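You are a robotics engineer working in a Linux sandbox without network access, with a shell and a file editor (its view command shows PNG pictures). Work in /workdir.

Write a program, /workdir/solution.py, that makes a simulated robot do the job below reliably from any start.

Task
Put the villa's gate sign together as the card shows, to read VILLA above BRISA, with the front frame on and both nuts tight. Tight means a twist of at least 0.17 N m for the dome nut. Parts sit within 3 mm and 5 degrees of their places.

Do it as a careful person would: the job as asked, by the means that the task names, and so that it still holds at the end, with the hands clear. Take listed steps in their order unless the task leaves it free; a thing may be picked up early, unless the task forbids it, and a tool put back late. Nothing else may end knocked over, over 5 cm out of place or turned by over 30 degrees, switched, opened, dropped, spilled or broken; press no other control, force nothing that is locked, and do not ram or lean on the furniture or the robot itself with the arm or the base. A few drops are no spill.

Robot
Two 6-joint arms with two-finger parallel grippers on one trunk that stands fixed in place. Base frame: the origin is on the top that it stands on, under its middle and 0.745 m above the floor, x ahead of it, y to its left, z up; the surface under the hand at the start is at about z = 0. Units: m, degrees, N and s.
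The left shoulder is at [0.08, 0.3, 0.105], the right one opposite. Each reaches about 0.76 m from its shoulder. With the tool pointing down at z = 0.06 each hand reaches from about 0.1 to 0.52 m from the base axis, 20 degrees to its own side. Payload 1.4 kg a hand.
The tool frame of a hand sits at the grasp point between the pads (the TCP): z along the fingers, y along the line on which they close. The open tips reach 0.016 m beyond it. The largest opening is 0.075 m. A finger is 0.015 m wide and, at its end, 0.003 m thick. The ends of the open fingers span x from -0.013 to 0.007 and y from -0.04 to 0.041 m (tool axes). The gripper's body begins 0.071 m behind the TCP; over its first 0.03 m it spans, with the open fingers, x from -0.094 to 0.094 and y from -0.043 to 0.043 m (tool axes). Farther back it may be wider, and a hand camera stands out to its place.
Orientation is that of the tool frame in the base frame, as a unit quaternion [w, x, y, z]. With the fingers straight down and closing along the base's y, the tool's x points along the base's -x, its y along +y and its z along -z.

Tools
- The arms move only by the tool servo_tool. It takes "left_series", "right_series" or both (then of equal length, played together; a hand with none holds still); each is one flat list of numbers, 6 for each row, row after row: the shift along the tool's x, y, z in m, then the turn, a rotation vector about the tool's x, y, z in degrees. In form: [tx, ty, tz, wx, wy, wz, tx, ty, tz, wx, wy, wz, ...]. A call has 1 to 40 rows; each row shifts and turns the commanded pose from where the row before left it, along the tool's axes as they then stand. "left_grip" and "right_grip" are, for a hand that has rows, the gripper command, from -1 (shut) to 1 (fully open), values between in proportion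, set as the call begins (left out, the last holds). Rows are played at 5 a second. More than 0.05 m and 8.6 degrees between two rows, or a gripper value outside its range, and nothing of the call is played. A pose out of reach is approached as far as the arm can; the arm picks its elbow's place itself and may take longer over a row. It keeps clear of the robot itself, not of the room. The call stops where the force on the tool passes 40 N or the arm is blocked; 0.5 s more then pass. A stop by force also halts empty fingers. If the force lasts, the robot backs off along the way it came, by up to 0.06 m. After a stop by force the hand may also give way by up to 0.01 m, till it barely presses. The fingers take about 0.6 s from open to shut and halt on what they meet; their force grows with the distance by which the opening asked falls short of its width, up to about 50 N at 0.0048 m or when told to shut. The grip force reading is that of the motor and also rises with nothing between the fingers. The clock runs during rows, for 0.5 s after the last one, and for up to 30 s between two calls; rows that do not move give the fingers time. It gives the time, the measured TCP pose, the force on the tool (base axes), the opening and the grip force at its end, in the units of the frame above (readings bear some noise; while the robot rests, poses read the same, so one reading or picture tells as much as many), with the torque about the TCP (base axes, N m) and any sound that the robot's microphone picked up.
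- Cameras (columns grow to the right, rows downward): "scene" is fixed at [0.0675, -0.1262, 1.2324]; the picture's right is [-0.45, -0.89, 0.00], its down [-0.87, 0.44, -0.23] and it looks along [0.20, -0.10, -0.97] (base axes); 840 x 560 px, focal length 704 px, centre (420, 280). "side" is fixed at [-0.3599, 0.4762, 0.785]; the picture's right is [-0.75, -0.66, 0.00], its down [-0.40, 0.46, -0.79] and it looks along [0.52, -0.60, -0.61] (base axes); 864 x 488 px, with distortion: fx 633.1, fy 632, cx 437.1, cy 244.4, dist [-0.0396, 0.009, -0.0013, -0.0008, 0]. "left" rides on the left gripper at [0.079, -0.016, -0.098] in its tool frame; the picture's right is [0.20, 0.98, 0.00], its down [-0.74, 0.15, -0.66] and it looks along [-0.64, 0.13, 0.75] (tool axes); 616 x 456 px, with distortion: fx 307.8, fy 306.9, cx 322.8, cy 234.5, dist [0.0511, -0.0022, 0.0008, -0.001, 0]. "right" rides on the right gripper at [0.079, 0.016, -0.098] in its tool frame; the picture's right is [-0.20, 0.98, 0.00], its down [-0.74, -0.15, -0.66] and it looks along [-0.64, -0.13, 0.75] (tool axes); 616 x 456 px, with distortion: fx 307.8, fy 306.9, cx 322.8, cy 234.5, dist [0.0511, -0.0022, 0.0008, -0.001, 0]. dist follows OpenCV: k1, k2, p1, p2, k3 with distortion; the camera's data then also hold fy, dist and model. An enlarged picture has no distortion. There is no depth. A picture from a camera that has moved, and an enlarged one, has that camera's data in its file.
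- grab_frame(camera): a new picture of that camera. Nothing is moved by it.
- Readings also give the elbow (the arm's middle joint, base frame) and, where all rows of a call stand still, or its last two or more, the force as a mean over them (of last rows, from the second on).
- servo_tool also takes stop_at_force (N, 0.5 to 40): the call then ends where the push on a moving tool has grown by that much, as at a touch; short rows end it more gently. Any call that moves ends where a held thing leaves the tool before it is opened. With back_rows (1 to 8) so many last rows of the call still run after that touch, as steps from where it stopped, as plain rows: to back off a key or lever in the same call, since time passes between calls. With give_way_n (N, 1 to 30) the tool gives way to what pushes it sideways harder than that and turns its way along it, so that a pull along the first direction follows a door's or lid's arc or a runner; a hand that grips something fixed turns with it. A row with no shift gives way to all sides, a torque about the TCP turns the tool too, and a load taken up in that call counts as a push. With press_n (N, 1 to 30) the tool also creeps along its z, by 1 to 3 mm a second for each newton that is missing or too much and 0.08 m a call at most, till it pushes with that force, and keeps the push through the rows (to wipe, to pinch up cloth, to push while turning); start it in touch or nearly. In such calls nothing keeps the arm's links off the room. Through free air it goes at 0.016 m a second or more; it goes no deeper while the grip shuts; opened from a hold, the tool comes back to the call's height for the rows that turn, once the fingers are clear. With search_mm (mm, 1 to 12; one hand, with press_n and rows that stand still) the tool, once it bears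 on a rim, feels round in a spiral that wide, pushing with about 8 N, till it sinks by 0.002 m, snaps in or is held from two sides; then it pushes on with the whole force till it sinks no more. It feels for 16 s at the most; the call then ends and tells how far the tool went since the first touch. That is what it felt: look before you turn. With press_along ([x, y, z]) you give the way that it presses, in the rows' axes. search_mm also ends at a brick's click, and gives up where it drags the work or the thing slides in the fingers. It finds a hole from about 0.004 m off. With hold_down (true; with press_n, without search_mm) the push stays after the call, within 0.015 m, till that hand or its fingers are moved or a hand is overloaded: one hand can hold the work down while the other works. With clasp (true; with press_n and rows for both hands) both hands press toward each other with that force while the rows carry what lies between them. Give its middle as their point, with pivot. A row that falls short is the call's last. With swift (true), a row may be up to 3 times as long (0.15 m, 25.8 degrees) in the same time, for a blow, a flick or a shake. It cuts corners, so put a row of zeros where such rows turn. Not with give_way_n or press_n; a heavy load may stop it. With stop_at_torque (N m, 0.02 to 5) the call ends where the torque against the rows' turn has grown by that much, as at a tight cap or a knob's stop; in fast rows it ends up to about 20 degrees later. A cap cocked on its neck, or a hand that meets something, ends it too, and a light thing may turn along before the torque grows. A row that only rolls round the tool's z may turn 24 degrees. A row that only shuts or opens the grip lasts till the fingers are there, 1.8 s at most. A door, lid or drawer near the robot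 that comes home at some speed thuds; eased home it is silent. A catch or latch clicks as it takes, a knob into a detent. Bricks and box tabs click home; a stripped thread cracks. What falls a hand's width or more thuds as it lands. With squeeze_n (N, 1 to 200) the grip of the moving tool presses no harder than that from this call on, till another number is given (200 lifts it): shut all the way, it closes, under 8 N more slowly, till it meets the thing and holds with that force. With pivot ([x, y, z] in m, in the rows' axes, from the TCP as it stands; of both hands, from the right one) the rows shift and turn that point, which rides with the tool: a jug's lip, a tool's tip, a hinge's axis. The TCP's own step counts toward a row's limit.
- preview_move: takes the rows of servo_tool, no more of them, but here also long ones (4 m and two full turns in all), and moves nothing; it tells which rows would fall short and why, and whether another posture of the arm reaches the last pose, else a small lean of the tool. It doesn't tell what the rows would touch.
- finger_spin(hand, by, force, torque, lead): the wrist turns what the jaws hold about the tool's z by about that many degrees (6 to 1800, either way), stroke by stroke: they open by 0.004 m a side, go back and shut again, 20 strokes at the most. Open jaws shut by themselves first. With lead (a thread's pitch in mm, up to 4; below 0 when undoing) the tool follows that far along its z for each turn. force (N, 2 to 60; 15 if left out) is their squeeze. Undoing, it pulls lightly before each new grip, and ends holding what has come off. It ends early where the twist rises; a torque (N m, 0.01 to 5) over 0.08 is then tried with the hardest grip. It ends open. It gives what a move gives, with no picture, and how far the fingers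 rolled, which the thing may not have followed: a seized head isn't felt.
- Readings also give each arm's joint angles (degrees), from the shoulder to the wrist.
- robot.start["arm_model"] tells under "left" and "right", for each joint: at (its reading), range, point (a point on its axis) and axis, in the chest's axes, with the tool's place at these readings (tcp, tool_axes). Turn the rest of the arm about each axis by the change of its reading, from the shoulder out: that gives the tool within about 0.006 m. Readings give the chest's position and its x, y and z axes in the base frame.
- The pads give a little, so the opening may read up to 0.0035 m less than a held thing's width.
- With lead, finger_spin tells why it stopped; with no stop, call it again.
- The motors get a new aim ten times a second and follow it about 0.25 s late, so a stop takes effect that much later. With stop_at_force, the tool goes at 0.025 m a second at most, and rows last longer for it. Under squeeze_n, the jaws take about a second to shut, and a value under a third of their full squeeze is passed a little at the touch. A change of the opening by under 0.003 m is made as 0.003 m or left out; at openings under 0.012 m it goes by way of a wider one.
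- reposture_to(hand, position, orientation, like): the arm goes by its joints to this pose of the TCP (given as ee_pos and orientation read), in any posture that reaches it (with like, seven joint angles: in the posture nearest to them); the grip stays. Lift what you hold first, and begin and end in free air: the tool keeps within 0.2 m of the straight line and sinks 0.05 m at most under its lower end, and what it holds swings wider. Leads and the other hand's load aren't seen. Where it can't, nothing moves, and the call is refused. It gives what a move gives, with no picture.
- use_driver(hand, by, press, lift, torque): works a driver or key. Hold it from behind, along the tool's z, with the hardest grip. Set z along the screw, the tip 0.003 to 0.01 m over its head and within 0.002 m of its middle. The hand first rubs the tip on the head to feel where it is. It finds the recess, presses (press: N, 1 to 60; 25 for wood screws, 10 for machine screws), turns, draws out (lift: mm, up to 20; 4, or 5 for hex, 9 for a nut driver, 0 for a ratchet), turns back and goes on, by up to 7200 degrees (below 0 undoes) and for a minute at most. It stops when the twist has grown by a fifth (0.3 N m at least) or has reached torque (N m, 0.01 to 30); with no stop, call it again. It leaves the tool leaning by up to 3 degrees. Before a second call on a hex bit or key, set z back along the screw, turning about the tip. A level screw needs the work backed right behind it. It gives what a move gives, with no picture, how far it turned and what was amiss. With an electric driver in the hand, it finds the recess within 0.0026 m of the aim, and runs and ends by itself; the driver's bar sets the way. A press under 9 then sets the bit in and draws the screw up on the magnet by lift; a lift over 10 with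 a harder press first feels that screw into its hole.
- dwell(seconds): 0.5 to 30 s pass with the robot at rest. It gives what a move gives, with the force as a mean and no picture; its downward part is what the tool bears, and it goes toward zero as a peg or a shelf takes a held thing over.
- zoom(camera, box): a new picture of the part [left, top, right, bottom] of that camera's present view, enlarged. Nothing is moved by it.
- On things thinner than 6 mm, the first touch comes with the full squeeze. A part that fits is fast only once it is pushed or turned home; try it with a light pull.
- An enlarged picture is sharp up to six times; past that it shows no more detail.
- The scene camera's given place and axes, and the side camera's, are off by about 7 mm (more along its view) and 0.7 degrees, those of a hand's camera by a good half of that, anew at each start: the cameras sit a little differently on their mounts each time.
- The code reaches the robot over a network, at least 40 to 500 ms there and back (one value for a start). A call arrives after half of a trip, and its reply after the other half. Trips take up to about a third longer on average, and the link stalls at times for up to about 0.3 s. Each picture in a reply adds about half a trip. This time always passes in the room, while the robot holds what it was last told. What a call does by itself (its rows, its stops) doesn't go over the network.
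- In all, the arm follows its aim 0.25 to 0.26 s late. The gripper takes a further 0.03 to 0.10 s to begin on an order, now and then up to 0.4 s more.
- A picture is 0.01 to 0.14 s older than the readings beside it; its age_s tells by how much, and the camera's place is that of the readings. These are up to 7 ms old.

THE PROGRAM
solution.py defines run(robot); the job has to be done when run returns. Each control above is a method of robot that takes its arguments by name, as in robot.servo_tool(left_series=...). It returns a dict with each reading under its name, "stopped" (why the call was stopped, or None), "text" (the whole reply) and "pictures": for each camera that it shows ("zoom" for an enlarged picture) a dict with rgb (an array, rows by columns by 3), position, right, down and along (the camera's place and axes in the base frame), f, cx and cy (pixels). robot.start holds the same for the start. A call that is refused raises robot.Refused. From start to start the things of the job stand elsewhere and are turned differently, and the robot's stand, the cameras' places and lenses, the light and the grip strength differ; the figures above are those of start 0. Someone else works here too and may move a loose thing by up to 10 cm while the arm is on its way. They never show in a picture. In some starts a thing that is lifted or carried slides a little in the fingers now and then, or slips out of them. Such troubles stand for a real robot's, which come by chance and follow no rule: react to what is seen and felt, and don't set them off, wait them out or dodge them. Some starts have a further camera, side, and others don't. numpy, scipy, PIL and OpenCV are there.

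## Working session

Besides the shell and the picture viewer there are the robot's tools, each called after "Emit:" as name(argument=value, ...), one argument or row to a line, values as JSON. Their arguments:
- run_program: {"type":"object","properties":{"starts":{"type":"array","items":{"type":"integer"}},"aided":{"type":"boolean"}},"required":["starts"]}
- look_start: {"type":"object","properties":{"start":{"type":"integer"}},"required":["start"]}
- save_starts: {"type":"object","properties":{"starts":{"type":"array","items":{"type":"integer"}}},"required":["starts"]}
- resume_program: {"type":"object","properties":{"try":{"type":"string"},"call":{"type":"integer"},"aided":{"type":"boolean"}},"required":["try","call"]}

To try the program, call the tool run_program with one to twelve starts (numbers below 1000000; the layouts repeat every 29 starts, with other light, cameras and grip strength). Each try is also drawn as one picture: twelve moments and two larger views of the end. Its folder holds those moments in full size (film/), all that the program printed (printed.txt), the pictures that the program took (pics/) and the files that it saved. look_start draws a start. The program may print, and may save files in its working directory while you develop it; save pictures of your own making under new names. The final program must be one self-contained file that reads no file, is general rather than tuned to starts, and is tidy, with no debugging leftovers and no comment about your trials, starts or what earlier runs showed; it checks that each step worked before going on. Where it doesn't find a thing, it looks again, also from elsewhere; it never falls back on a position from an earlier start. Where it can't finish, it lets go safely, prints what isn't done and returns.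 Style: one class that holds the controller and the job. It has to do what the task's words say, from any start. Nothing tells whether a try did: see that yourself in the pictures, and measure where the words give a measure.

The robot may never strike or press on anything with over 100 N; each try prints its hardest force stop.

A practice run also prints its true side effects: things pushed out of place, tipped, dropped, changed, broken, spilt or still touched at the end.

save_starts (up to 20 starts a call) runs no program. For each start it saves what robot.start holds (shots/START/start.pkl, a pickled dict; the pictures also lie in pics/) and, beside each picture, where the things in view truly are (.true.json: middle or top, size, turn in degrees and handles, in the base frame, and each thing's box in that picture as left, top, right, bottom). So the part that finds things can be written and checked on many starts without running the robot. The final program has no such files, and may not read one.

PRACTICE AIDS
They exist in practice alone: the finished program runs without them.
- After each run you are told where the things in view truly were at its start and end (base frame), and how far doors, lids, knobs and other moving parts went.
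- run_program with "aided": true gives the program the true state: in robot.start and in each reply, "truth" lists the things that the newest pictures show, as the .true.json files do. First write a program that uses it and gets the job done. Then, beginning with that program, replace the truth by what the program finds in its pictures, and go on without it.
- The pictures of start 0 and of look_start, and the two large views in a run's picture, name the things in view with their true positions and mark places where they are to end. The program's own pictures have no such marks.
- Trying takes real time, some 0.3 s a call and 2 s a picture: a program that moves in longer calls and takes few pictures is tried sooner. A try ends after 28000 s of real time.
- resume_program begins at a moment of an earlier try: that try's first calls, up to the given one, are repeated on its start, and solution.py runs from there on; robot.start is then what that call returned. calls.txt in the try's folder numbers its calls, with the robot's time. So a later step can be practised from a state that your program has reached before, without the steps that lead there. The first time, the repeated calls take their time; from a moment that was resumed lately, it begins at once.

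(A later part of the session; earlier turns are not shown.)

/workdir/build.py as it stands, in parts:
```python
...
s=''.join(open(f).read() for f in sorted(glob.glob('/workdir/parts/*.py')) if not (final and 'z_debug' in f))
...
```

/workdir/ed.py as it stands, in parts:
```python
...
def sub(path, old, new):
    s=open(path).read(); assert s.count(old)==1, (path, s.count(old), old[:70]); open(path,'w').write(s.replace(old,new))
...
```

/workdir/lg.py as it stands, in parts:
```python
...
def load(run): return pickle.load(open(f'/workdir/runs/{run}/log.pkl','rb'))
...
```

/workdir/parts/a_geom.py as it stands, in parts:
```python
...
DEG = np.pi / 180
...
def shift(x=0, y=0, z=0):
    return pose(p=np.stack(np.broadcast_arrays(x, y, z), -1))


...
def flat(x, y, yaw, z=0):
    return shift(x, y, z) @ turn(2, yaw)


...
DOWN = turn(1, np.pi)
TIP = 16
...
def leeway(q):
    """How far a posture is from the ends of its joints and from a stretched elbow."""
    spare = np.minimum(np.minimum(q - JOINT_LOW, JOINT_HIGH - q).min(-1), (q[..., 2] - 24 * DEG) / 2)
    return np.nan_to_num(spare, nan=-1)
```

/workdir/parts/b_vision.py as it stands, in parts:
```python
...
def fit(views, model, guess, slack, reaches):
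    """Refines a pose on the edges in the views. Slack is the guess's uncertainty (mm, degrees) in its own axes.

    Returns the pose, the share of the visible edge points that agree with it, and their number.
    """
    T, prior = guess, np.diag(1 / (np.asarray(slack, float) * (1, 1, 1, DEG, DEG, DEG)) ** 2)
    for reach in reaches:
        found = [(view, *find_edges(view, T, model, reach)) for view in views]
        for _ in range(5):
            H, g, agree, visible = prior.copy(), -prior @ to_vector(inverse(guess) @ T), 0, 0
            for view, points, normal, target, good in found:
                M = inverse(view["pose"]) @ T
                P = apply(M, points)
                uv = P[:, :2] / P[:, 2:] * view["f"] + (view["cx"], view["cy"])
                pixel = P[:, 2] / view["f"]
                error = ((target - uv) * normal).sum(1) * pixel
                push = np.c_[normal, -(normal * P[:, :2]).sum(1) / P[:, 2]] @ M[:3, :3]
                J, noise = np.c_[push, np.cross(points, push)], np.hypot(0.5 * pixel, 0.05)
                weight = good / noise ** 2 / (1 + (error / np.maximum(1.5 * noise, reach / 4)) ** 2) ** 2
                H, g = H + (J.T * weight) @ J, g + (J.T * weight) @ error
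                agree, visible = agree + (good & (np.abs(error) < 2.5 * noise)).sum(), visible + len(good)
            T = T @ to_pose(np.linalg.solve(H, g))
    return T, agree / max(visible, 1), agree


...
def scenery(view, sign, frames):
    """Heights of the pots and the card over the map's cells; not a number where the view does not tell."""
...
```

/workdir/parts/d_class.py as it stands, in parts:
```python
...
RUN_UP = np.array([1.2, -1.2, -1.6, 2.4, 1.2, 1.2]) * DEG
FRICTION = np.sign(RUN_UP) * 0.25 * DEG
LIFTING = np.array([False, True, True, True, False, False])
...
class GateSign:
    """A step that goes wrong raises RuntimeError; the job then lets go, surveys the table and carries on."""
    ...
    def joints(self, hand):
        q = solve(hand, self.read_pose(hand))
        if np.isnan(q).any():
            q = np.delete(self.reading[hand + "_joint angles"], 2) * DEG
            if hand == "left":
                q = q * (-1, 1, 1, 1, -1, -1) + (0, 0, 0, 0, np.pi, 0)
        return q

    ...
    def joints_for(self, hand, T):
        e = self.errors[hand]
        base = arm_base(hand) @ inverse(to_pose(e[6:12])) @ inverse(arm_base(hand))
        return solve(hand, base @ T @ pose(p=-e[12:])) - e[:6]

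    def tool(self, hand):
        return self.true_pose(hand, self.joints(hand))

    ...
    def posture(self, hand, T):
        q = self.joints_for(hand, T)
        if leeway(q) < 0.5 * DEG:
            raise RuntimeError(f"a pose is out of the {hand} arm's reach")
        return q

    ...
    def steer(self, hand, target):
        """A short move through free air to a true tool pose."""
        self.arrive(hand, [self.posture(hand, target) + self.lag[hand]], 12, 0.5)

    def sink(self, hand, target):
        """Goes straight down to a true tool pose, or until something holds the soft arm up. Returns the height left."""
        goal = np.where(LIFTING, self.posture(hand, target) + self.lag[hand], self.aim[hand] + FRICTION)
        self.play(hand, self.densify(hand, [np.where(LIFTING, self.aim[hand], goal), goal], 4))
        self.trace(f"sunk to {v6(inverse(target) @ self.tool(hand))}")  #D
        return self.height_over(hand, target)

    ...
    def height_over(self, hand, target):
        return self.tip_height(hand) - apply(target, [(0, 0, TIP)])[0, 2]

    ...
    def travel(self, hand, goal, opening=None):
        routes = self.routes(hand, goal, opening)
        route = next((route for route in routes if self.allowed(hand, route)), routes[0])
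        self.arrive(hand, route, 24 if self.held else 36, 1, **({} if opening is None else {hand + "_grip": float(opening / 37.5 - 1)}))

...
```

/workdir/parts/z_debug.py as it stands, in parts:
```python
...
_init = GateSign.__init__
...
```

```bash
cd /workdir && sed -n 470,942p parts/d_class.py
```

```text
        return min(moves, key=lambda move: move[0]), picks, ends

    def detour(self, part, goals, heights, picks, ends):
        """The best move of a part to a pose on the table from which its goal is easier to reach."""
        grasps, stages, moves = GRASPS[part["kind"]], self.stages(part, heights), [(np.inf,)]

        def best_few(costs, count):
            return [i for i in np.argsort(costs)[:count] if np.isfinite(costs[i]) and len(stages)]

        onward = 40 + np.maximum(*(gap(stages, arm_base(hand)) for hand in SIDE)) / 30
        for hand in SIDE:
            chosen = best_few(ends[hand], 4)
            if chosen:
                cost = ends[hand][chosen] + 2 * self.effort(hand, stages, [grasps[i] for i in chosen], heights, "points", 12)
                onward = np.minimum(onward, cost.min(1))
        onward += 6 + (gap(stages, part["pose"]) + gap(stages, goals[0])) / 250
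        for hand in SIDE:
            for i in best_few(picks[hand], 4):
                cost = picks[hand][i] + self.effort(hand, stages, [grasps[i]], heights, "points", 8)[:, 0] + onward
                moves.append((cost.min(), hand, grasps[i], stages[cost.argmin()], False))
        return min(moves, key=lambda move: move[0])

    def stages(self, part, heights):
        """Poses on the bare table, among the robot and the parts, where a part can be set down for a new grasp."""
        clear = cv2.distanceTransform((heights == 0).astype(np.uint8), cv2.DIST_L2, 5) * CELL
        hull = cv2.convexHull(np.float32([T[:2, 3] for T in (self.sign["pose"], *map(arm_base, SIDE))] + self.ground))
        spots = plane_grid(90, 540, -620, 620, 30).reshape(-1, 3)
        spots = spots[(height_at(clear, spots) > RADIUS[part["kind"]] + 22) & (np.hypot(*spots.T[:2]) > 200)]
        spots = [p for p in spots if cv2.pointPolygonTest(hull, p[:2].tolist(), False) > 0
                 and all(gap(pose(p=p), arm_base(hand)) > 190 for hand in SIDE)]
        return np.array([flat(x, y, yaw * DEG) for x, y, _ in spots for yaw in range(0, 360, 30)]).reshape(-1, 4, 4)

    # ---- handling

    def get_bearings(self, hand):
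        """Looks at a few parts from well above, so that the arm's model is good before the hand goes low."""
        self.oriented.add(hand)
        heights, seen = self.heights(margin=40), []
        for part in sorted([self.sign] + self.loose, key=lambda part: abs(gap(part["pose"], arm_base(hand)) - 300)):
            if len(seen) == 3 or part["mapped"] is None or any(gap(part["pose"], T) < 130 for T in seen):
                continue
            tools = flat(*part["pose"][:2, 3], np.arange(0, 360, 20) * DEG, 85) @ DOWN
            q = self.joints_for(hand, tools)
            fine = (leeway(q) > 5 * DEG) & (self.room(hand, np.nan_to_num(q), heights, hand_points(75, 75)) > 25)
            if fine.any():
                self.travel(hand, q[fine][np.abs(q[fine, 5] - (len(seen) - 1) * 50 * DEG).argmin()], 75)
                self.sight(hand, part, 45)
                seen.append(part["pose"])
        for part in [self.sign] + self.loose:
            if part["mapped"] is not None:
                part["pose"] = part["mapped"]

    def pick(self, hand, part, grasp):
        def goal():
            return part["pose"] @ grasp["tool"]

        self.travel(hand, self.posture(hand, self.above(goal(), HOVER)), grasp["opening"])
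        self.sight(hand, part, 25)
        part["mapped"] = None
        self.hover(hand, goal, 15, 1.2, lambda: self.sight(hand, part, 5))
        self.sink(hand, shift(z=4) @ goal())
        self.sight(hand, part, 5)
        self.nudge(hand, (0, 0, -np.clip(self.height_over(hand, goal()), 0, 7)))
        if self.height_over(hand, goal()) > 2.5:
            raise RuntimeError(f"the fingers do not get down to the {part['kind']}")
        self.grip(hand, 0, 4)
        part.update(hand=hand, width=self.opening(hand), grasp=grasp, hold=inverse(grasp["tool"]))
        _v = self.look(hand, part["pose"][:3, 3], RADIUS[part["kind"]] + 8); _r = locate(_v, EDGES[part["kind"]], part["pose"], 3, (3,) * 6)  #D
        self.note(f"grip moved it {v6(inverse(part['pose']) @ _r[0])} {_r[1]:.2f}; planned {v6(inverse(self.tool(hand) @ part['hold']) @ _r[0])}", _v, [(EDGES[part["kind"]], _r[0])])  #D
        self.note(f"gripped {self.opening(hand):.1f} force {self.reading[hand + '_finger_force']}")  #D
        if not grasp["width"] - 4.5 < part["width"] < grasp["width"] + 1.5:
            self.grip(hand, grasp["opening"])
            raise RuntimeError(f"the fingers did not close on the {part['kind']}")
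        self.held = part
        self.frame_lifted |= part["kind"] == "frame"
        self.rise(hand)
        self.check_hold(hand, self.look(hand, (self.tool(hand) @ part["hold"])[:3, 3], RADIUS[part["kind"]] + 8), 5)

    def check_hold(self, hand, view, radius):
        """Measures how the held part sits in the fingers, then masks it in the view."""
        part, tool = self.held, self.tool(hand)
        kind = part["kind"]
        if self.opening(hand) < part["width"] - 3:
            self.held = None
            raise RuntimeError(f"the {kind} has slipped out of the fingers")
        slack = (2, 2, 0.1, 0.01, 0.01, 0.01) if kind == "nut" else (radius / 2,) * 6
        same = fit([view], EDGES[kind], tool @ part["hold"], slack, (0.6, 0.6))
        T, share, count = locate(view, EDGES[kind], tool @ part["hold"], radius, slack)
        if count < 1.05 * same[2]:
            T, share, count = same
        if share < 0.6 and kind != "nut":
            T, share, count = max([(T, share, count)] + [
                locate(view, EDGES[kind], tool @ shift(z=12) @ turn(1, angle * DEG) @ shift(z=-12) @ part["hold"], 10, (5,) * 6)
                for angle in (0, 8, -8, 16, -16, 28, -28)], key=lambda result: result[2])
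        self.note(f"hold {kind} changed {v6(inverse(tool @ part['hold']) @ T)} {share:.2f} {count}", view, [(EDGES[kind], T)])  #D
        if share < 0.4:
            raise RuntimeError(f"the {kind} is not seen in the fingers")
        part["hold"] = inverse(tool) @ T
        slid = to_vector(part["grasp"]["tool"] @ part["hold"])
        if np.linalg.norm(slid[3:]) > 12 * DEG or abs(slid[2]) > 3.5 + 4 * (kind == "frame") or np.hypot(*slid[:2]) > 12:
            raise RuntimeError(f"the {kind} has slid in the fingers")
        hide(view, [apply(T, prism(shape + np.sign(shape - shape.mean(0)), 0, HEIGHT[kind])) for shape in SHAPES[kind]])

    def release(self, hand, extra):
        part, self.held = self.held, None
        part["pose"] = self.tool(hand) @ part["hold"]
        self.grip(hand, min(part["width"] + extra, 75))
        self.rise(hand)

    def set_down(self, hand, T):
        """Puts the held part on the bare table."""
        part = self.held
        goal = T @ inverse(part["hold"])
        self.travel(hand, self.posture(hand, self.above(goal, HOVER)))
        self.steer(hand, self.above(goal, 28))
        if self.sink(hand, shift(z=-2) @ goal) > 6.5:
            paint(self.scenery, T, disc(0, 0, RADIUS[part["kind"]]), STUD_TOP, 0)
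            raise RuntimeError("something lies where the table was bare")
        self.release(hand, 12)
        part["pose"] = level(part["pose"])
        self.sight(hand, part, 12)
        part["pose"] = level(part["pose"])

    def put_aside(self, hand):
        """Puts the held part on the nearest free place that its present hold allows."""
        part = self.held
        self.rise(hand, max(HOVER + 15 - self.tip_height(hand), 0))
        heights = self.heights([part])
        stages = self.stages(part, heights)
        grasp = {"tool": inverse(part["hold"]), "points": hand_points(part["width"] + 12, part["width"])}
        if len(stages):
            cost = self.effort(hand, stages, [grasp], heights + 3 * np.sign(heights) - 3, "points", 6)[:, 0]
            cost += np.abs(gap(stages, self.sign["pose"]) - 270) / 15 + gap(stages, self.tool(hand)) / 100
            if np.isfinite(cost).any():
                self.set_down(hand, stages[cost.argmin()])

    def watch(self, hand, radius):
        """One picture that renews both the hold on the carried part and the pose of the sign."""
        view = self.look(hand)
        self.check_hold(hand, view, 3)
        self.sight(hand, self.sign, radius, view)

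    def carry(self, hand, place, height=HOVER):
        """Brings the held part over a place on the sign."""
        self.sign["pose"] = self.sign["mapped"]
        self.travel(hand, self.posture(hand, self.above(self.tool_for(place), height)))
        self.watch(hand, 25)

    def on_sign(self, hand):
        """Where the held part is in the sign's frame."""
        return inverse(self.sign["pose"]) @ self.tool(hand) @ self.held["hold"]

    def tips_over_load(self):
        """How high the fingertips are over the underside of what they hold."""
        return apply(inverse(self.held["hold"]), box((-5.6, 5.6), (0,), (TIP + 0.6,)))[:, 2].min()

    def tool_for(self, place):
        return self.sign["pose"] @ place @ inverse(self.held["hold"])

    # ---- the three steps of the job

    @staticmethod
    def slot_pose(slot, x=None):
        row, i = slot
        return shift((i - 2) * PITCH if x is None else x, ROW_Y * (1 - 2 * row), PLATE_TOP)

    def open_slots(self):
        """Rows are filled from an end, so that all their play is left for the last tile."""
        slots = []
        for row in (0, 1):
            empty = [i for i in range(5) if (row, i) not in self.tiles]
            slots += [(row, i) for i in sorted({empty[0], empty[-1]})] if empty else []
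        return slots

    def slot_cost(self, slot):
        """Starting a row from its second end is a last resort, as its last tile then goes between two others."""
        row, i = slot
        laid = [k for r, k in self.tiles if r == row]
        return 12 * (bool(laid) and i - 1 not in laid and i + 1 not in laid)

    def lay_tile(self, hand, slot, place):
        """Lowers the held tile into its row a little clear of its neighbour and then slides it up against that."""
        row, i = slot
        part = self.held
        low = max([T[0, 3] + 30 for (r, k), T in self.tiles.items() if r == row and k < i], default=15 - TRAY_END)
        high = min([T[0, 3] - 30 for (r, k), T in self.tiles.items() if r == row and k > i], default=TRAY_END - 15)
        left, right = (k in (-1, 5) or (row, k) in self.tiles for k in (i - 1, i + 1))
        if left and right:
            entries = (low + high) / 2 + np.array([0.4, 1.2, -0.4, 1.8, -1]) * (1 if i > 2 else -1)
        else:
            entries = low + np.array([3, 5, 7]) if left else high - np.array([3, 5, 7])
        place = self.slot_pose(slot, entries[0])
        self.note(f"slot {slot} low {low:.2f} high {high:.2f}")  #D
        self.carry(hand, place)
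        self.hover(hand, lambda: self.tool_for(place), 24, 3, lambda: self.watch(hand, 4))
        for entry in entries:
            place = self.slot_pose(slot, entry)
            self.hover(hand, lambda: self.tool_for(place), 12, 0.6 if left and right else 0.8, lambda: self.watch(hand, 4))
            lift = max(WALL_TOP - PLATE_TOP - self.tips_over_load(), 0)
            if self.sink(hand, self.tool_for(shift(z=lift) @ place)) < 1.8:
                break
        else:
            raise RuntimeError("the tile does not go down into its row")
        if left != right:
            push = low - entry - 6 if left else high - entry + 6
            self.nudge(hand, *np.outer((1, 2, 3, 3, 2), self.sign["pose"][:3, 0] * push / 3))
        self.watch(hand, 4)  #D
        self.note(f"before release {v6(inverse(place) @ self.on_sign(hand))} lift {lift:.1f}")  #D
        self.release(hand, 6)
        self.check_tile(hand, part, slot)

    def check_tile(self, hand, part, slot):
        view = self.look(hand)
        self.sight(hand, self.sign, 6, view)
        for other, guess in [(slot, self.slot_pose(slot))] + [item for item in self.tiles.items() if item[0][0] == slot[0]]:
            T, share, count = locate(view, laid_tile_edges, self.sign["pose"] @ guess, 4, (3, 3, 1.5, 2, 0.7, 3))
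            T = inverse(self.sign["pose"]) @ T
            off = to_vector(inverse(self.slot_pose(other)) @ T)
            self.note(f"tile {other} off {off / (1, 1, 1, DEG, DEG, DEG)} {share:.2f} {count}", view if other == slot else None, [(laid_tile_edges, self.sign["pose"] @ T)])  #D
            seen = share > 0.5 and count > 40
            if seen and (np.abs(off) < (3.2, 1.5, 1.6, 2.8 * DEG, 4 * DEG, 3 * DEG)).all():
                self.tiles[other] = level(T, PLATE_TOP)
            elif seen or other == slot:
                self.tiles.pop(other, None)
                raise RuntimeError("a tile does not lie flat in its place")
        self.loose = [other for other in self.loose if other is not part]

    def fit_frame(self, hand, _, place):
        """Lowers the held frame until both its eyes are well down the studs, lets it go and checks that it lies flat."""
        part = self.held
        self.carry(hand, place)
        self.hover(hand, lambda: self.tool_for(place), 30, 3, lambda: self.watch(hand, 4), STUD_X)
        for _ in range(4):
            self.hover(hand, lambda: self.tool_for(place), 17, 0.7, lambda: self.watch(hand, 4), STUD_X)
            self.sink(hand, self.tool_for(shift(z=max(-self.tips_over_load(), 0)) @ place))
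            self.watch(hand, 4)
            self.note(f"frame at {v6(inverse(place) @ self.on_sign(hand))}")  #D
            if apply(self.on_sign(hand), box((-STUD_X, STUD_X), (0,)))[:, 2].max() < BOSS_TOP + 8:
                break
            self.rise(hand, 12)
        else:
            raise RuntimeError("the frame does not go over the studs")
        self.release(hand, 10)
        view = self.look(hand)
        self.frame = place
        self.sight(hand, self.sign, 6, view)
        T, share, count = locate(view, frame_edges, self.sign["pose"] @ place, 4, (2, 2, 4, 3, 3, 2))
        off = to_vector(inverse(self.sign["pose"] @ place) @ T)
        self.note(f"frame off {off / (1, 1, 1, DEG, DEG, DEG)} {share:.2f} {count}", view, [(frame_edges, T)])  #D
        if share < 0.3 or (np.abs(off) > (2, 2, 2, 2 * DEG, 1.5 * DEG, 1.5 * DEG)).any():
            self.frame = None
            raise RuntimeError("the frame does not lie flat on the sign")
        self.loose = [other for other in self.loose if other is not part]

    def wrench(self, end, yaw, z):
        """Tool poses with the fingertips round a stud at a height."""
        return self.sign["pose"] @ flat(STUD_X * end, 0, yaw, z) @ DOWN @ shift(z=-TIP)

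    def stroke(self, hand, end):
        """The widest clockwise arc about a stud that a hand can follow, as a list of turns."""
        yaws = np.arange(0, -720, -7) * DEG
        q = self.joints_for(hand, self.wrench(end, yaws, NUT_SEAT + 8))
        fine = leeway(q) > 12 * DEG
        fine[fine] = self.room(hand, q[fine], self.surroundings(), hand_points(44, 25)) > 6
        return max(np.split(yaws, np.flatnonzero(~fine)), key=len)[1:]

    def twist(self, hand, end, angles, **options):
        """Turns the hand about a stud through angles, following the thread. Tells whether a torque stop ended it."""
        axis = self.sign["pose"] @ shift(STUD_X * end)
        path = self.joints_for(hand, axis @ flat(0, 0, angles, angles / (2 * np.pi)) @ inverse(axis) @ self.tool(hand))
        path = path[np.logical_and.accumulate(leeway(path) > DEG)]
        return len(path) > 0 and self.play(hand, path + self.aim[hand] - self.joints(hand), **options)

    def start_nut(self, hand, end, _):
        """Sets the held nut on its stud and gives it a first turn."""
        part, yaws = self.held, self.stroke(hand, end)
        place = flat(STUD_X * end, 0, yaws[0] - yaw_of(inverse(part["hold"]) @ DOWN), STUD_TOP)
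        self.carry(hand, place)
        self.hover(hand, lambda: self.tool_for(place), 16, 3, lambda: self.watch(hand, 4), 12)
        for _ in range(4):
            self.hover(hand, lambda: self.tool_for(place), 4, 0.5, lambda: self.watch(hand, 4), 12)
            if self.sink(hand, self.tool_for(shift(z=-5.5) @ place)) < 4.3:
                break
            self.rise(hand, 6)
        else:
            raise RuntimeError("the nut does not go onto its stud")
        self.held, self.nuts[end] = None, False
        self.loose = [other for other in self.loose if other is not part]
        self.twist(hand, end, yaws[1:] - yaws[0], stop_at_torque=0.15)
        self.grip(hand, 44)
        self.wind(hand, end)

    def nut_height(self, hand, end, guess):
        """Measures how high the nut sits on its stud."""
        view = self.look(hand, apply(self.sign["pose"], [(STUD_X * end, 0, guess + 9)])[0], 26)
        T, share, count = locate(view, nut_edges, self.sign["pose"] @ shift(STUD_X * end, 0, guess), 4, (0.4, 0.4, 3, 0.01, 0.01, 0.01))
        x, y, z = (inverse(self.sign["pose"]) @ T)[:3, 3]
        self.note(f"nut at {x:.2f} {y:.2f} {z:.2f} {share:.2f} {count} sign {v6(self.sign['pose'])[[0, 1, 5]]}", view, [(nut_edges, T)])  #D
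        if share < 0.4 or np.hypot(x - STUD_X * end, y) > 3:
            del self.nuts[end]
            raise RuntimeError("the nut is not on its stud")
        return z

    def wind(self, hand, end):
        """Winds a nut down its stud stroke by stroke, with open fingers on each way back, and pulls it tight."""
        yaws, heights, idle, stopped = self.stroke(hand, end), [STUD_TOP - 2.5], [0.05], False
        for _ in range(8 + round(2200 * DEG / np.ptp(yaws))):
            def goal():
                return self.wrench(end, yaws[0], heights[-1] + 4)

            def look():
                self.sight(hand, self.sign, 5)

            back = self.joints_for(hand, self.wrench(end, yaws[::-2], heights[-1] + 12))
            back = back[back[:, 5] < self.joints(hand)[5]]
            self.arrive(hand, list(back + self.lag[hand]) + [self.posture(hand, goal()) + self.lag[hand]], 12, 1)
            look()
            heights.append(self.nut_height(hand, end, heights[-1] - 0.5))
            if self.miss(hand, goal(), 12) > 1.2:
                self.hover(hand, goal, 0, 1.2, look, 12)
            seated = heights[-1] < NUT_SEAT + 2.5 and (stopped or heights[-1] > heights[-2] - 0.12)
            self.grip(hand, 0, 6, 200 if seated else 15)
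            if seated:
                self.nuts[end] = self.tighten(hand, end, np.clip(np.median(idle), 0, 0.25))
            else:
                stopped = self.twist(hand, end, yaws[1:] - yaws[0], stop_at_torque=0.15)
                idle += [] if stopped else [self.torque(hand)]
                self.trace(f"stroke stopped {stopped} J6 {self.joints(hand)[5] / DEG:.0f} t6 {self.torque(hand):.2f} M {self.reading[hand + '_wrist_torque']} F {self.reading[hand + '_force']} w {self.opening(hand):.1f}")  #D
            self.grip(hand, 44)
            if self.nuts[end]:
                return self.rise(hand)
        raise RuntimeError("the nut does not get tight")

    def torque(self, hand):
        """The twist about the wrist's last axis, where the friction of the other joints does not enter."""
        wrist = self.read_pose(hand) @ inverse(FLANGE)
        lever = (self.read_pose(hand) - wrist)[:3, 3] / 1000
        return -(self.reading[hand + "_wrist_torque"] + np.cross(lever, self.reading[hand + "_force"])) @ wrist[:3, 0]

    def tighten(self, hand, end, friction):
        """Turns in small steps until the twist is well over what is asked, or the sign itself begins to turn."""
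        before, twists = yaw_of(self.sign["pose"]), [0]
        for _ in range(30):
            self.twist(hand, end, np.array([-2, -2]) * DEG)
            twists.append(self.torque(hand) - friction)
            self.trace(f"tighten J6 {self.joints(hand)[5] / DEG:.1f} t6 {self.torque(hand):.2f} - {friction:.2f} M {self.reading[hand + '_wrist_torque']} F {self.reading[hand + '_force']} sign {v6(self.sign['pose'])[[0, 1, 5]]}")  #D
            if np.mean(twists[-2:]) > TIGHT:
                return True
            if twists[-1] > 0.2:
                self.sight(hand, self.sign, 5)
                if np.sin(before - yaw_of(self.sign["pose"])) > 2 * DEG:
                    return True
        return False

    def resume_nut(self, end):
        """Comes back to a nut that is on its stud but not yet tight."""
        hand = max(SIDE, key=lambda hand: len(self.stroke(hand, end)))
        self.take_turn(hand)
        self.travel(hand, self.posture(hand, self.wrench(end, self.stroke(hand, end)[0], STUD_TOP + HOVER)), 44)
        self.sight(hand, self.sign, 25)
        self.wind(hand, end)

    # ---- the order of work

    def jobs(self):
        """What may be mounted next: (part, its places on the sign, the step, the step's argument, extra cost by hand)."""
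        if len(self.tiles) < 10:
            return [(part, [self.slot_pose(slot)], self.lay_tile, slot, dict.fromkeys(SIDE, self.slot_cost(slot)))
                    for slot in self.open_slots() for part in self.loose if part["letter"] == WORDS[slot[0]][slot[1]]]
        if self.frame is None:
            return [(part, flat(0, 0, np.array([0, np.pi]), BOSS_TOP), self.fit_frame, None, dict.fromkeys(SIDE, 0))
                    for part in self.loose if part["kind"] == "frame"]
        strokes = {(hand, end): len(self.stroke(hand, end)) for hand in SIDE for end in (1, -1)}
        return [(part, flat(STUD_X * end, 0, np.arange(0, 360, 15) * DEG, STUD_TOP), self.start_nut, end,
                 {hand: 300 / strokes[hand, end] - 10 if strokes[hand, end] > 9 else np.inf for hand in SIDE})
                for part in self.loose if part["kind"] == "nut" for end in (1, -1) if end not in self.nuts]

    def stray(self, part):
        """Whether a loose part lies on the sign, where it is in the way."""
        x, y, _ = (inverse(self.sign["pose"]) @ part["pose"])[:3, 3]
        return abs(x) < 100 + 15 * (part["kind"] != "frame") and abs(y) < 72 and part["pose"][2, 3] > 2

    def next_move(self):
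        """The cheapest move that the present step of the job allows, with the way to finish it."""
        sign = self.sign["pose"] = self.sign["mapped"]
        moves, detours = [], []
        strays = [(part, [np.eye(4)], None, None, dict.fromkeys(SIDE, np.inf)) for part in self.loose
                  if self.stray(part) and part["kind"] != "frame"]
        for part, places, finish, where, extra in strays or self.jobs():
            goals, heights = sign @ np.array(places), self.heights([part])
            move, picks, ends = self.plan(part, goals, heights, extra)
            moves.append((move, part, finish, where))
            detours.append((min(cost.min() for cost in picks.values()), (part, goals, heights, picks, ends), finish, where))
        for least, problem, finish, where in sorted(detours, key=lambda item: item[0]):
            if least + 11 < min(move[0] for move, *_ in moves):
                moves.append((self.detour(*problem), problem[0], finish, where))
        best = min(moves, key=lambda item: item[0][0], default=[[np.inf]])
        if not np.isfinite(best[0][0]):
            raise RuntimeError("not found: " + ", ".join(self.missing()) if self.missing() else "no part is within reach")
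        return best

    def advance(self):
        self.sign["pose"] = self.sign["mapped"]
        for end, tight in self.nuts.items():
            if not tight:
                return self.resume_nut(end)
        (cost, hand, grasp, target, final), part, finish, where = self.next_move()
        self.note(f"== {part['kind']} {part['letter']} at {np.round(v6(part['pose'])[[0, 1, 2, 5]])} {hand} cost {cost:.1f} grasp {grasp['width']} {grasp['cost']:.1f} to {where if final and finish != self.fit_frame else np.round(v6(target)[[0, 1, 5]])}", loud=True)  #D
        self.take_turn(hand)
        if hand not in self.oriented:
            return self.get_bearings(hand)
        tool = part["pose"] @ grasp["tool"]
        if not any(other == hand and np.allclose(tool, T) for other, T, _ in self.avoided):
            self.avoided.append((hand, tool, self.penalty(hand, tool)))
            if self.avoided[-1][2]:
                self.trace(f"penalty {self.avoided[-1][2]}")  #D
                return
        self.avoided.append((hand, tool, 25))
        self.pick(hand, part, grasp)
        self.avoided[-1] = hand, target @ grasp["tool"], 8
        if final:
            finish(hand, where, inverse(self.sign["mapped"]) @ target)
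        else:
            self.set_down(hand, target)
        self.avoided.pop()

    def let_go(self):
        """Sets down whatever is held and lifts both hands clear."""
        troubles = RuntimeError, self.robot.Refused
        for _ in range(3):
            with suppress(*troubles):
                if self.held:
                    self.put_aside(self.held["hand"])
        if self.held:
            hand = self.held["hand"]
            with suppress(*troubles):
                load = apply(self.tool(hand) @ self.held["hold"], UNDERSIDE[self.held["kind"]])
                self.sink(hand, shift(z=-max(headroom(self.heights([self.held]), load), 0)) @ self.tool(hand))
            with suppress(*troubles):
                self.release(hand, 12)
        for hand in SIDE:
            with suppress(*troubles):
                if self.tip_height(hand) < HOVER:
                    if self.reading[hand + "_finger_force"] > 5:
                        self.grip(hand, min(self.opening(hand) + 12, 75))
                    self.rise(hand)

    def undone(self):
        tiles, tight = len(self.tiles), sum(self.nuts.values())
        return ([f"{10 - tiles} tiles"] * (tiles < 10) + ["the frame"] * (self.frame is None)
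                + [f"{2 - tight} nuts"] * (tight < 2))

    def run(self):
        setbacks, best = 0, 0
        while self.undone() and setbacks < 7:
            try:
                self.survey()
                while self.undone():
                    self.advance()
            except (RuntimeError, self.robot.Refused) as trouble:
                print("Setback:", trouble)
                self.note(f"SETBACK {trouble}")  #D
                mounted = len(self.tiles) + (self.frame is not None) + len(self.nuts)
                setbacks, best = 1 if mounted > best else setbacks + 1, max(best, mounted)
                self.let_go()
        for hand in SIDE:
            with suppress(RuntimeError, self.robot.Refused):
                self.park(hand)
        print("Not done: " + ", ".join(self.undone()) if self.undone() else "The sign is together and both nuts are tight.")


def run(robot):
    GateSign(robot).run()
```

```bash
cd /workdir && cat ed.py && cat exp/x12.py && cat ex.sh && cat parts/z_debug.py && ls
```

```text
A,B,C,D=['/workdir/parts/'+f for f in ('a_geom.py','b_vision.py','c_grasp.py','d_class.py')]
def sub(path, old, new):
    s=open(path).read(); assert s.count(old)==1, (path, s.count(old), old[:70]); open(path,'w').write(s.replace(old,new))
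def between(path, a, b, new):
    s=open(path).read(); assert s.count(a)==1,(a,s.count(a)); i=s.index(a); j=s.index(b,i) if b else len(s); open(path,'w').write(s[:i]+new+s[j:])

def run(robot):
    g = GateSign.__new__(GateSign); _init(g, Fake(robot)); hand='right'; g.scenery[:]=0
    for r in (485, 400, 250):
        T = max((flat(60+r*np.cos(.3), -300+r*np.sin(.3), y, 62) @ DOWN for y in np.arange(0,6.3,.3)), key=lambda T: leeway(g.joints_for(hand,shift(z=15)@T)))
        g.travel(hand, g.posture(hand, shift(z=15)@T))
        print('r',r,np.round(g.joints(hand)/DEG))
        for step in (4,1.5,8):
            E=[];F=[];H=[]
            for k in range(6):
                g.steer(hand, shift(z=15)@T); H.append(g.height_over(hand,T)-15)
                goal = np.where(LIFTING, g.posture(hand, T) + g.lag[hand], g.aim[hand] + FRICTION)
                g.play(hand, g.densify(hand, [np.where(LIFTING, g.aim[hand], goal), goal], step)); e=g.height_over(hand,T); E.append(e)
                n={4:1,1.5:4,8:8}[step]
                g.nudge(hand,*[(0,0,-4*(i+1)/n) for i in range(n)]); F.append(g.height_over(hand,T)-e+4)
            print('step',step,'hover',np.array(H),'sink',np.array(E),'nudge',n,np.array(F))
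class Fake:
    def __init__(s, r): s.r=r; s.start={**pickle.load(open('/workdir/runs/030_start9/first.pkl','rb')), **{k:v for k,v in r.start.items() if k!='pictures'}}
    def __getattr__(s,k): return getattr(s.r,k)
#!/bin/sh
cd /workdir && python3 build.py && cat exp/$1.py >> solution.py


import pickle, os, time, sys
np.set_printoptions(precision=2, suppress=True, linewidth=200)
def v6(T): return to_vector(T) / (1, 1, 1, DEG, DEG, DEG)
def _overlay(view, items, gamma=.7):
    im = (255 * (view['image'][..., 2::-1] / 255.) ** gamma).astype(np.uint8).copy()
    im[view['hidden'] > 0] = im[view['hidden'] > 0] // 4 * 3 + np.array([50, 0, 0], np.uint8)
    for model, T in items:
        pts, n, tg, good = find_edges(view, T, model, .7)
        if not len(pts): continue
        uv, d = project(view, apply(T, pts)); e = np.abs(((tg - uv) * n).sum(1)) * d / view['f']
        for p, g, ee, dd in zip(uv, good, e, d):
            cv2.circle(im, tuple(int(a) for a in (p - .5) * 16), 18, (0, 255, 0) if g and ee < 2.5 * np.hypot(.5 * dd / view['f'], .05) else (0, 0, 255), -1, cv2.LINE_AA, 4)
    return im
def _trace(self, text):
    with open('trace.txt', 'a') as f: f.write(f"{self.count if hasattr(self,'count') else 0} {self.reading.get('clock', 0):.0f}s {text}\n")
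def _note(self, text, view=None, items=(), loud=False, chart=False):
    self.notes = getattr(self, 'notes', 0) + 1
    _trace(self, (f'[{self.notes}] ' if view is not None or chart else '') + text)
    if loud and getattr(self, 'verbose', False): print(text)
    if view is not None:
        im = _overlay(view, items); cv2.putText(im, f'{self.notes} {text[:12]}', (4, 16), 0, .5, (0, 0, 255), 1, cv2.LINE_AA)
        cv2.imwrite(f'n{self.notes:04d}.jpg', im, [cv2.IMWRITE_JPEG_QUALITY, 85])
    if chart:
        H = self.heights(); im = cv2.applyColorMap(np.uint8(np.minimum(np.sqrt(H) * 16, 255)), cv2.COLORMAP_JET)
        cv2.imwrite(f'n{self.notes:04d}.jpg', np.ascontiguousarray(np.swapaxes(im, 0, 1)[::-1, ::-1]))
    if loud or chart:
        state = {k: v for k, v in self.__dict__.items() if k not in ('robot', 'fixtures', 'lens', 'reading', 'scenery') and not callable(v)}
        state['scenery'] = cv2.imencode('.png', np.nan_to_num(self.scenery, nan=999).astype(np.uint16))[1]
        pickle.dump(state, open(f"state{self.count:04d}.pkl", 'wb'))
GateSign.note, GateSign.trace = _note, _trace
def _odd(self, reply):
    usual = ('left_', 'right_', 'clock', 'chest', 'text', 'pictures', 'stopped', 'truth')
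    extra = {k: str(v)[:90] for k, v in reply.items() if not k.startswith(usual) and 'allow a turn' not in k and 'every row' not in k and 'times; it' not in k}
    if extra or reply.get('stopped'): self.trace(f"ODD {extra} {reply.get('stopped')}")
    if os.path.exists('/workdir/verbose'): self.trace(reply['text'])
GateSign.odd = _odd
_init = GateSign.__init__
def _resume(self, robot):
    path = '/workdir/resume.txt'
    if robot.start.get('clock', 0) > 1 and os.path.exists(path):
        d, n = open(path).read().split()[:2]
        first = pickle.load(open(f'{d}/first.pkl', 'rb')); start = robot.start
        class R: pass
        r = R(); r.start = first; _init(self, r); self.robot = robot
        self.__dict__.update(pickle.load(open(f'{d}/state{int(n):04d}.pkl', 'rb')))
        s = cv2.imdecode(self.scenery, -1).astype(np.float32); s[s == 999] = np.nan; self.scenery = s
        self.reading.update(robot.servo_tool(left_series=[0.] * 6)); self.count += 1
        survey = self.survey
        def skip(): del self.survey
        self.survey = skip
    else:
        first = robot.start; _init(self, robot)
    pickle.dump({k: v for k, v in first.items() if k != 'truth'}, open('first.pkl', 'wb'))
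GateSign.__init__ = _resume
C16.npy
__pycache__
an2.py
an3.py
an4.py
an5.py
build.py
core.py
dev.py
e1.py
e2.py
e3.py
e4.py
e5.py
ed.py
ex.sh
exp
gp.pkl
kd.pkl
keep
kin.py
kin2.py
lg.py
m_fing.py
m_fing2.py
m_frame.py
m_scroll.py
m_scroll2.py
m_sign.py
m_sign2.py
m_tile.py
m_tile2.py
meas.py
mont.py
o1.txt
o2.txt
offline.py
parts
parts_ctx3
pics
plotlog.py
runs
sb.py
scv.pkl
shots
solution.py
start0
sv.pkl
t1.py
t10.py
t2.py
t3.py
t4.py
t5.py
t6.py
t7.py
t8.py
t9.py
tools_plot.py
tv.pkl
view
```

```bash
cd /workdir && cp -r parts keep/v2 && cat > /tmp/e.py <<'EOF'
from ed import *
sub(D, '''        goal = np.where(LIFTING, self.posture(hand, target) + self.lag[hand], self.aim[hand] + FRICTION)
''', '''        goal = self.posture(hand, target)
        reverses = (goal - self.joints(hand)) * RUN_UP > 0
        goal = np.where(LIFTING, goal + self.lag[hand] + 2 * FRICTION * reverses, self.aim[hand] + FRICTION)
''')
sub(B, "np.hypot(0.5 * pixel, 0.05)", "np.hypot(0.5 * pixel, 0.05)")
EOF
PYTHONPATH=. python3 /tmp/e.py
cat > exp/x12.py <<'EOF'

def run(robot):
    g = GateSign.__new__(GateSign); _init(g, Fake(robot)); hand='right'; g.scenery[:]=0
    for r in (500, 485, 450, 400, 330, 250, 160):
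        T = max((flat(60+r*np.cos(.3), -300+r*np.sin(.3), y, 62) @ DOWN for y in np.arange(0,6.3,.3)), key=lambda T: leeway(g.joints_for(hand,shift(z=15)@T)))
        try:
            g.travel(hand, g.posture(hand, shift(z=15)@T))
            print('r',r,np.round(g.joints(hand)/DEG), 'dq', (g.posture(hand,T)-g.posture(hand,shift(z=15)@T))/DEG)
            E=[];H=[];X=[]
            for k in range(6):
                g.steer(hand, shift(z=15)@T); H.append(g.height_over(hand,T)-15); a=g.tool(hand)@shift(z=TIP)
                E.append(g.sink(hand,T)); X.append((g.tool(hand)@shift(z=TIP)-a)[:2,3])
            print(' hover',np.array(H),'sink',np.array(E),'side',np.mean(X,0),np.std(X,0))
        except RuntimeError as e: print(r,e)
class Fake:
    def __init__(s, r): s.r=r; s.start={**pickle.load(open('/workdir/runs/030_start9/first.pkl','rb')), **{k:v for k,v in r.start.items() if k!='pictures'}}
    def __getattr__(s,k): return getattr(s.r,k)
EOF
./ex.sh x12; ls runs | tail -5
```

```text
1595 lines
030_start27
030_start9
031_start9
032_start9
033_start9
```

Emit:
resume_program(
  try="030_start9",
  call=1,
)

```text
start 9: the program ran to its end; ended at 226 s after 84 calls; force stops 0; side effects: none; picture: runs/034_start9/film.png
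truly, at the start (base frame, m): letter tile middle [0.221, -0.378, 0.005], turned -15.0 degrees; letter tile middle [0.565, 0.211, 0.005], turned -46.0 degrees; letter tile middle [0.517, -0.328, 0.005], turned 123.0 degrees; letter tile middle [0.161, 0.23, 0.005], turned 128.0 degrees; letter tile middle [0.204, -0.484, 0.005], turned 33.0 degrees; letter tile middle [0.378, 0.148, 0.005], turned -8.0 degrees; letter tile middle [0.495, -0.127, 0.005], turned -143.0 degrees; letter tile middle [0.314, -0.454, 0.005], turned -79.0 degrees; letter tile middle [0.339, 0.038, 0.005], turned -130.0 degrees; letter tile middle [0.182, 0.076, 0.005], turned 129.0 degrees; front frame middle [0.498, -0.45, 0.017], turned -93.0 degrees; dome nut middle [0.524, 0.048, 0.009], turned 60.0 degrees; dome nut middle [0.434, 0.005, 0.009], turned -26.0 degrees; clay flower pot middle [0.435, 0.35, 0.043], turned -90.0 degrees; sign back middle [0.334, -0.15, 0.013], turned -90.0 degrees; frame rest middle [0.498, -0.45, 0.007], turned -93.0 degrees
truly, at the end (base frame, m): letter tile middle [0.221, -0.378, 0.005], turned -15.0 degrees; letter tile middle [0.565, 0.211, 0.005], turned -46.0 degrees; letter tile middle [0.517, -0.328, 0.005], turned 123.0 degrees; letter tile middle [0.161, 0.23, 0.005], turned 128.0 degrees; letter tile middle [0.204, -0.484, 0.005], turned 33.0 degrees; letter tile middle [0.378, 0.148, 0.005], turned -8.0 degrees; letter tile middle [0.495, -0.127, 0.005], turned -143.0 degrees; letter tile middle [0.314, -0.454, 0.005], turned -79.0 degrees; letter tile middle [0.339, 0.038, 0.005], turned -130.0 degrees; letter tile middle [0.182, 0.076, 0.005], turned 129.0 degrees; front frame middle [0.498, -0.45, 0.017], turned -93.0 degrees; dome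 nut middle [0.524, 0.048, 0.009], turned 60.0 degrees; dome nut middle [0.434, 0.005, 0.009], turned -26.0 degrees; clay flower pot middle [0.435, 0.35, 0.043], turned -90.0 degrees; sign back middle [0.334, -0.15, 0.013], turned -90.0 degrees; clay flower pot middle [0.695, 0.34, 0.055], turned -90.0 degrees
500 a pose is out of the right arm's reach
r 485 [ 13.  48.  48.  84.  90. 115.] dq [ 0.   -0.56  4.42 -3.86  0.    0.  ]
 hover [ 0.9  1.4 -0.5 -0.9  1.9 -1.6] sink [ 0.5 -0.6  2.2 -1.2 -1.9  1.6] side [0.24 0.7 ] [1.09 0.51]
r 450 [ 23.  40.  62.  79.  91. -97.] dq [ 0.   -0.05  3.49 -3.44  0.    0.  ]
 hover [-1.  -0.4 -0.6  0.4  0.1 -1.4] sink [-0.6  0.2 -0.1  1.8  0.7  0. ] side [0.26 0.43] [0.61 0.46]
r 400 [ 24.  27.  82.  71.  90. -97.] dq [ 0.    0.41  2.83 -3.23  0.    0.  ]
 hover [ 0.2 -0.8  0.1 -0.3  0.9  0.2] sink [0.1 1.2 1.1 2.  0.  1. ] side [-0.24  0.75] [0.53 0.28]
r 330 [ 25.  12. 102.  66.  91. -95.] dq [ 0.    0.69  2.64 -3.33  0.    0.  ]
 hover [-1.5  0.2 -0.2  0.1  0.2 -0.7] sink [-0.1  0.1  0.1 -0.1 -0.6  0.7] side [0.1  0.56] [0.77 0.52]
r 250 [ 27.   0. 115.  65.  91. -60.] dq [ 0.    0.78  2.71 -3.49  0.    0.  ]
 hover [ 0.2 -0.7  1.6 -1.1  0.1  0.1] sink [ 0.6  0.5  0.9  0.8 -0.2 -0.3] side [-0.22  0.48] [0.48 0.39]
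r 160 [ 17. -14. 128.  66.  90.   0.] dq [ 0.    0.74  2.93 -3.67  0.    0.  ]
 hover [ 0.6  0.2 -0.2  0.  -0.3  0.7] sink [ 0.5 -0.1 -0.2  0.7  1.   0.8] side [0.29 0.05] [0.83 0.44]
```

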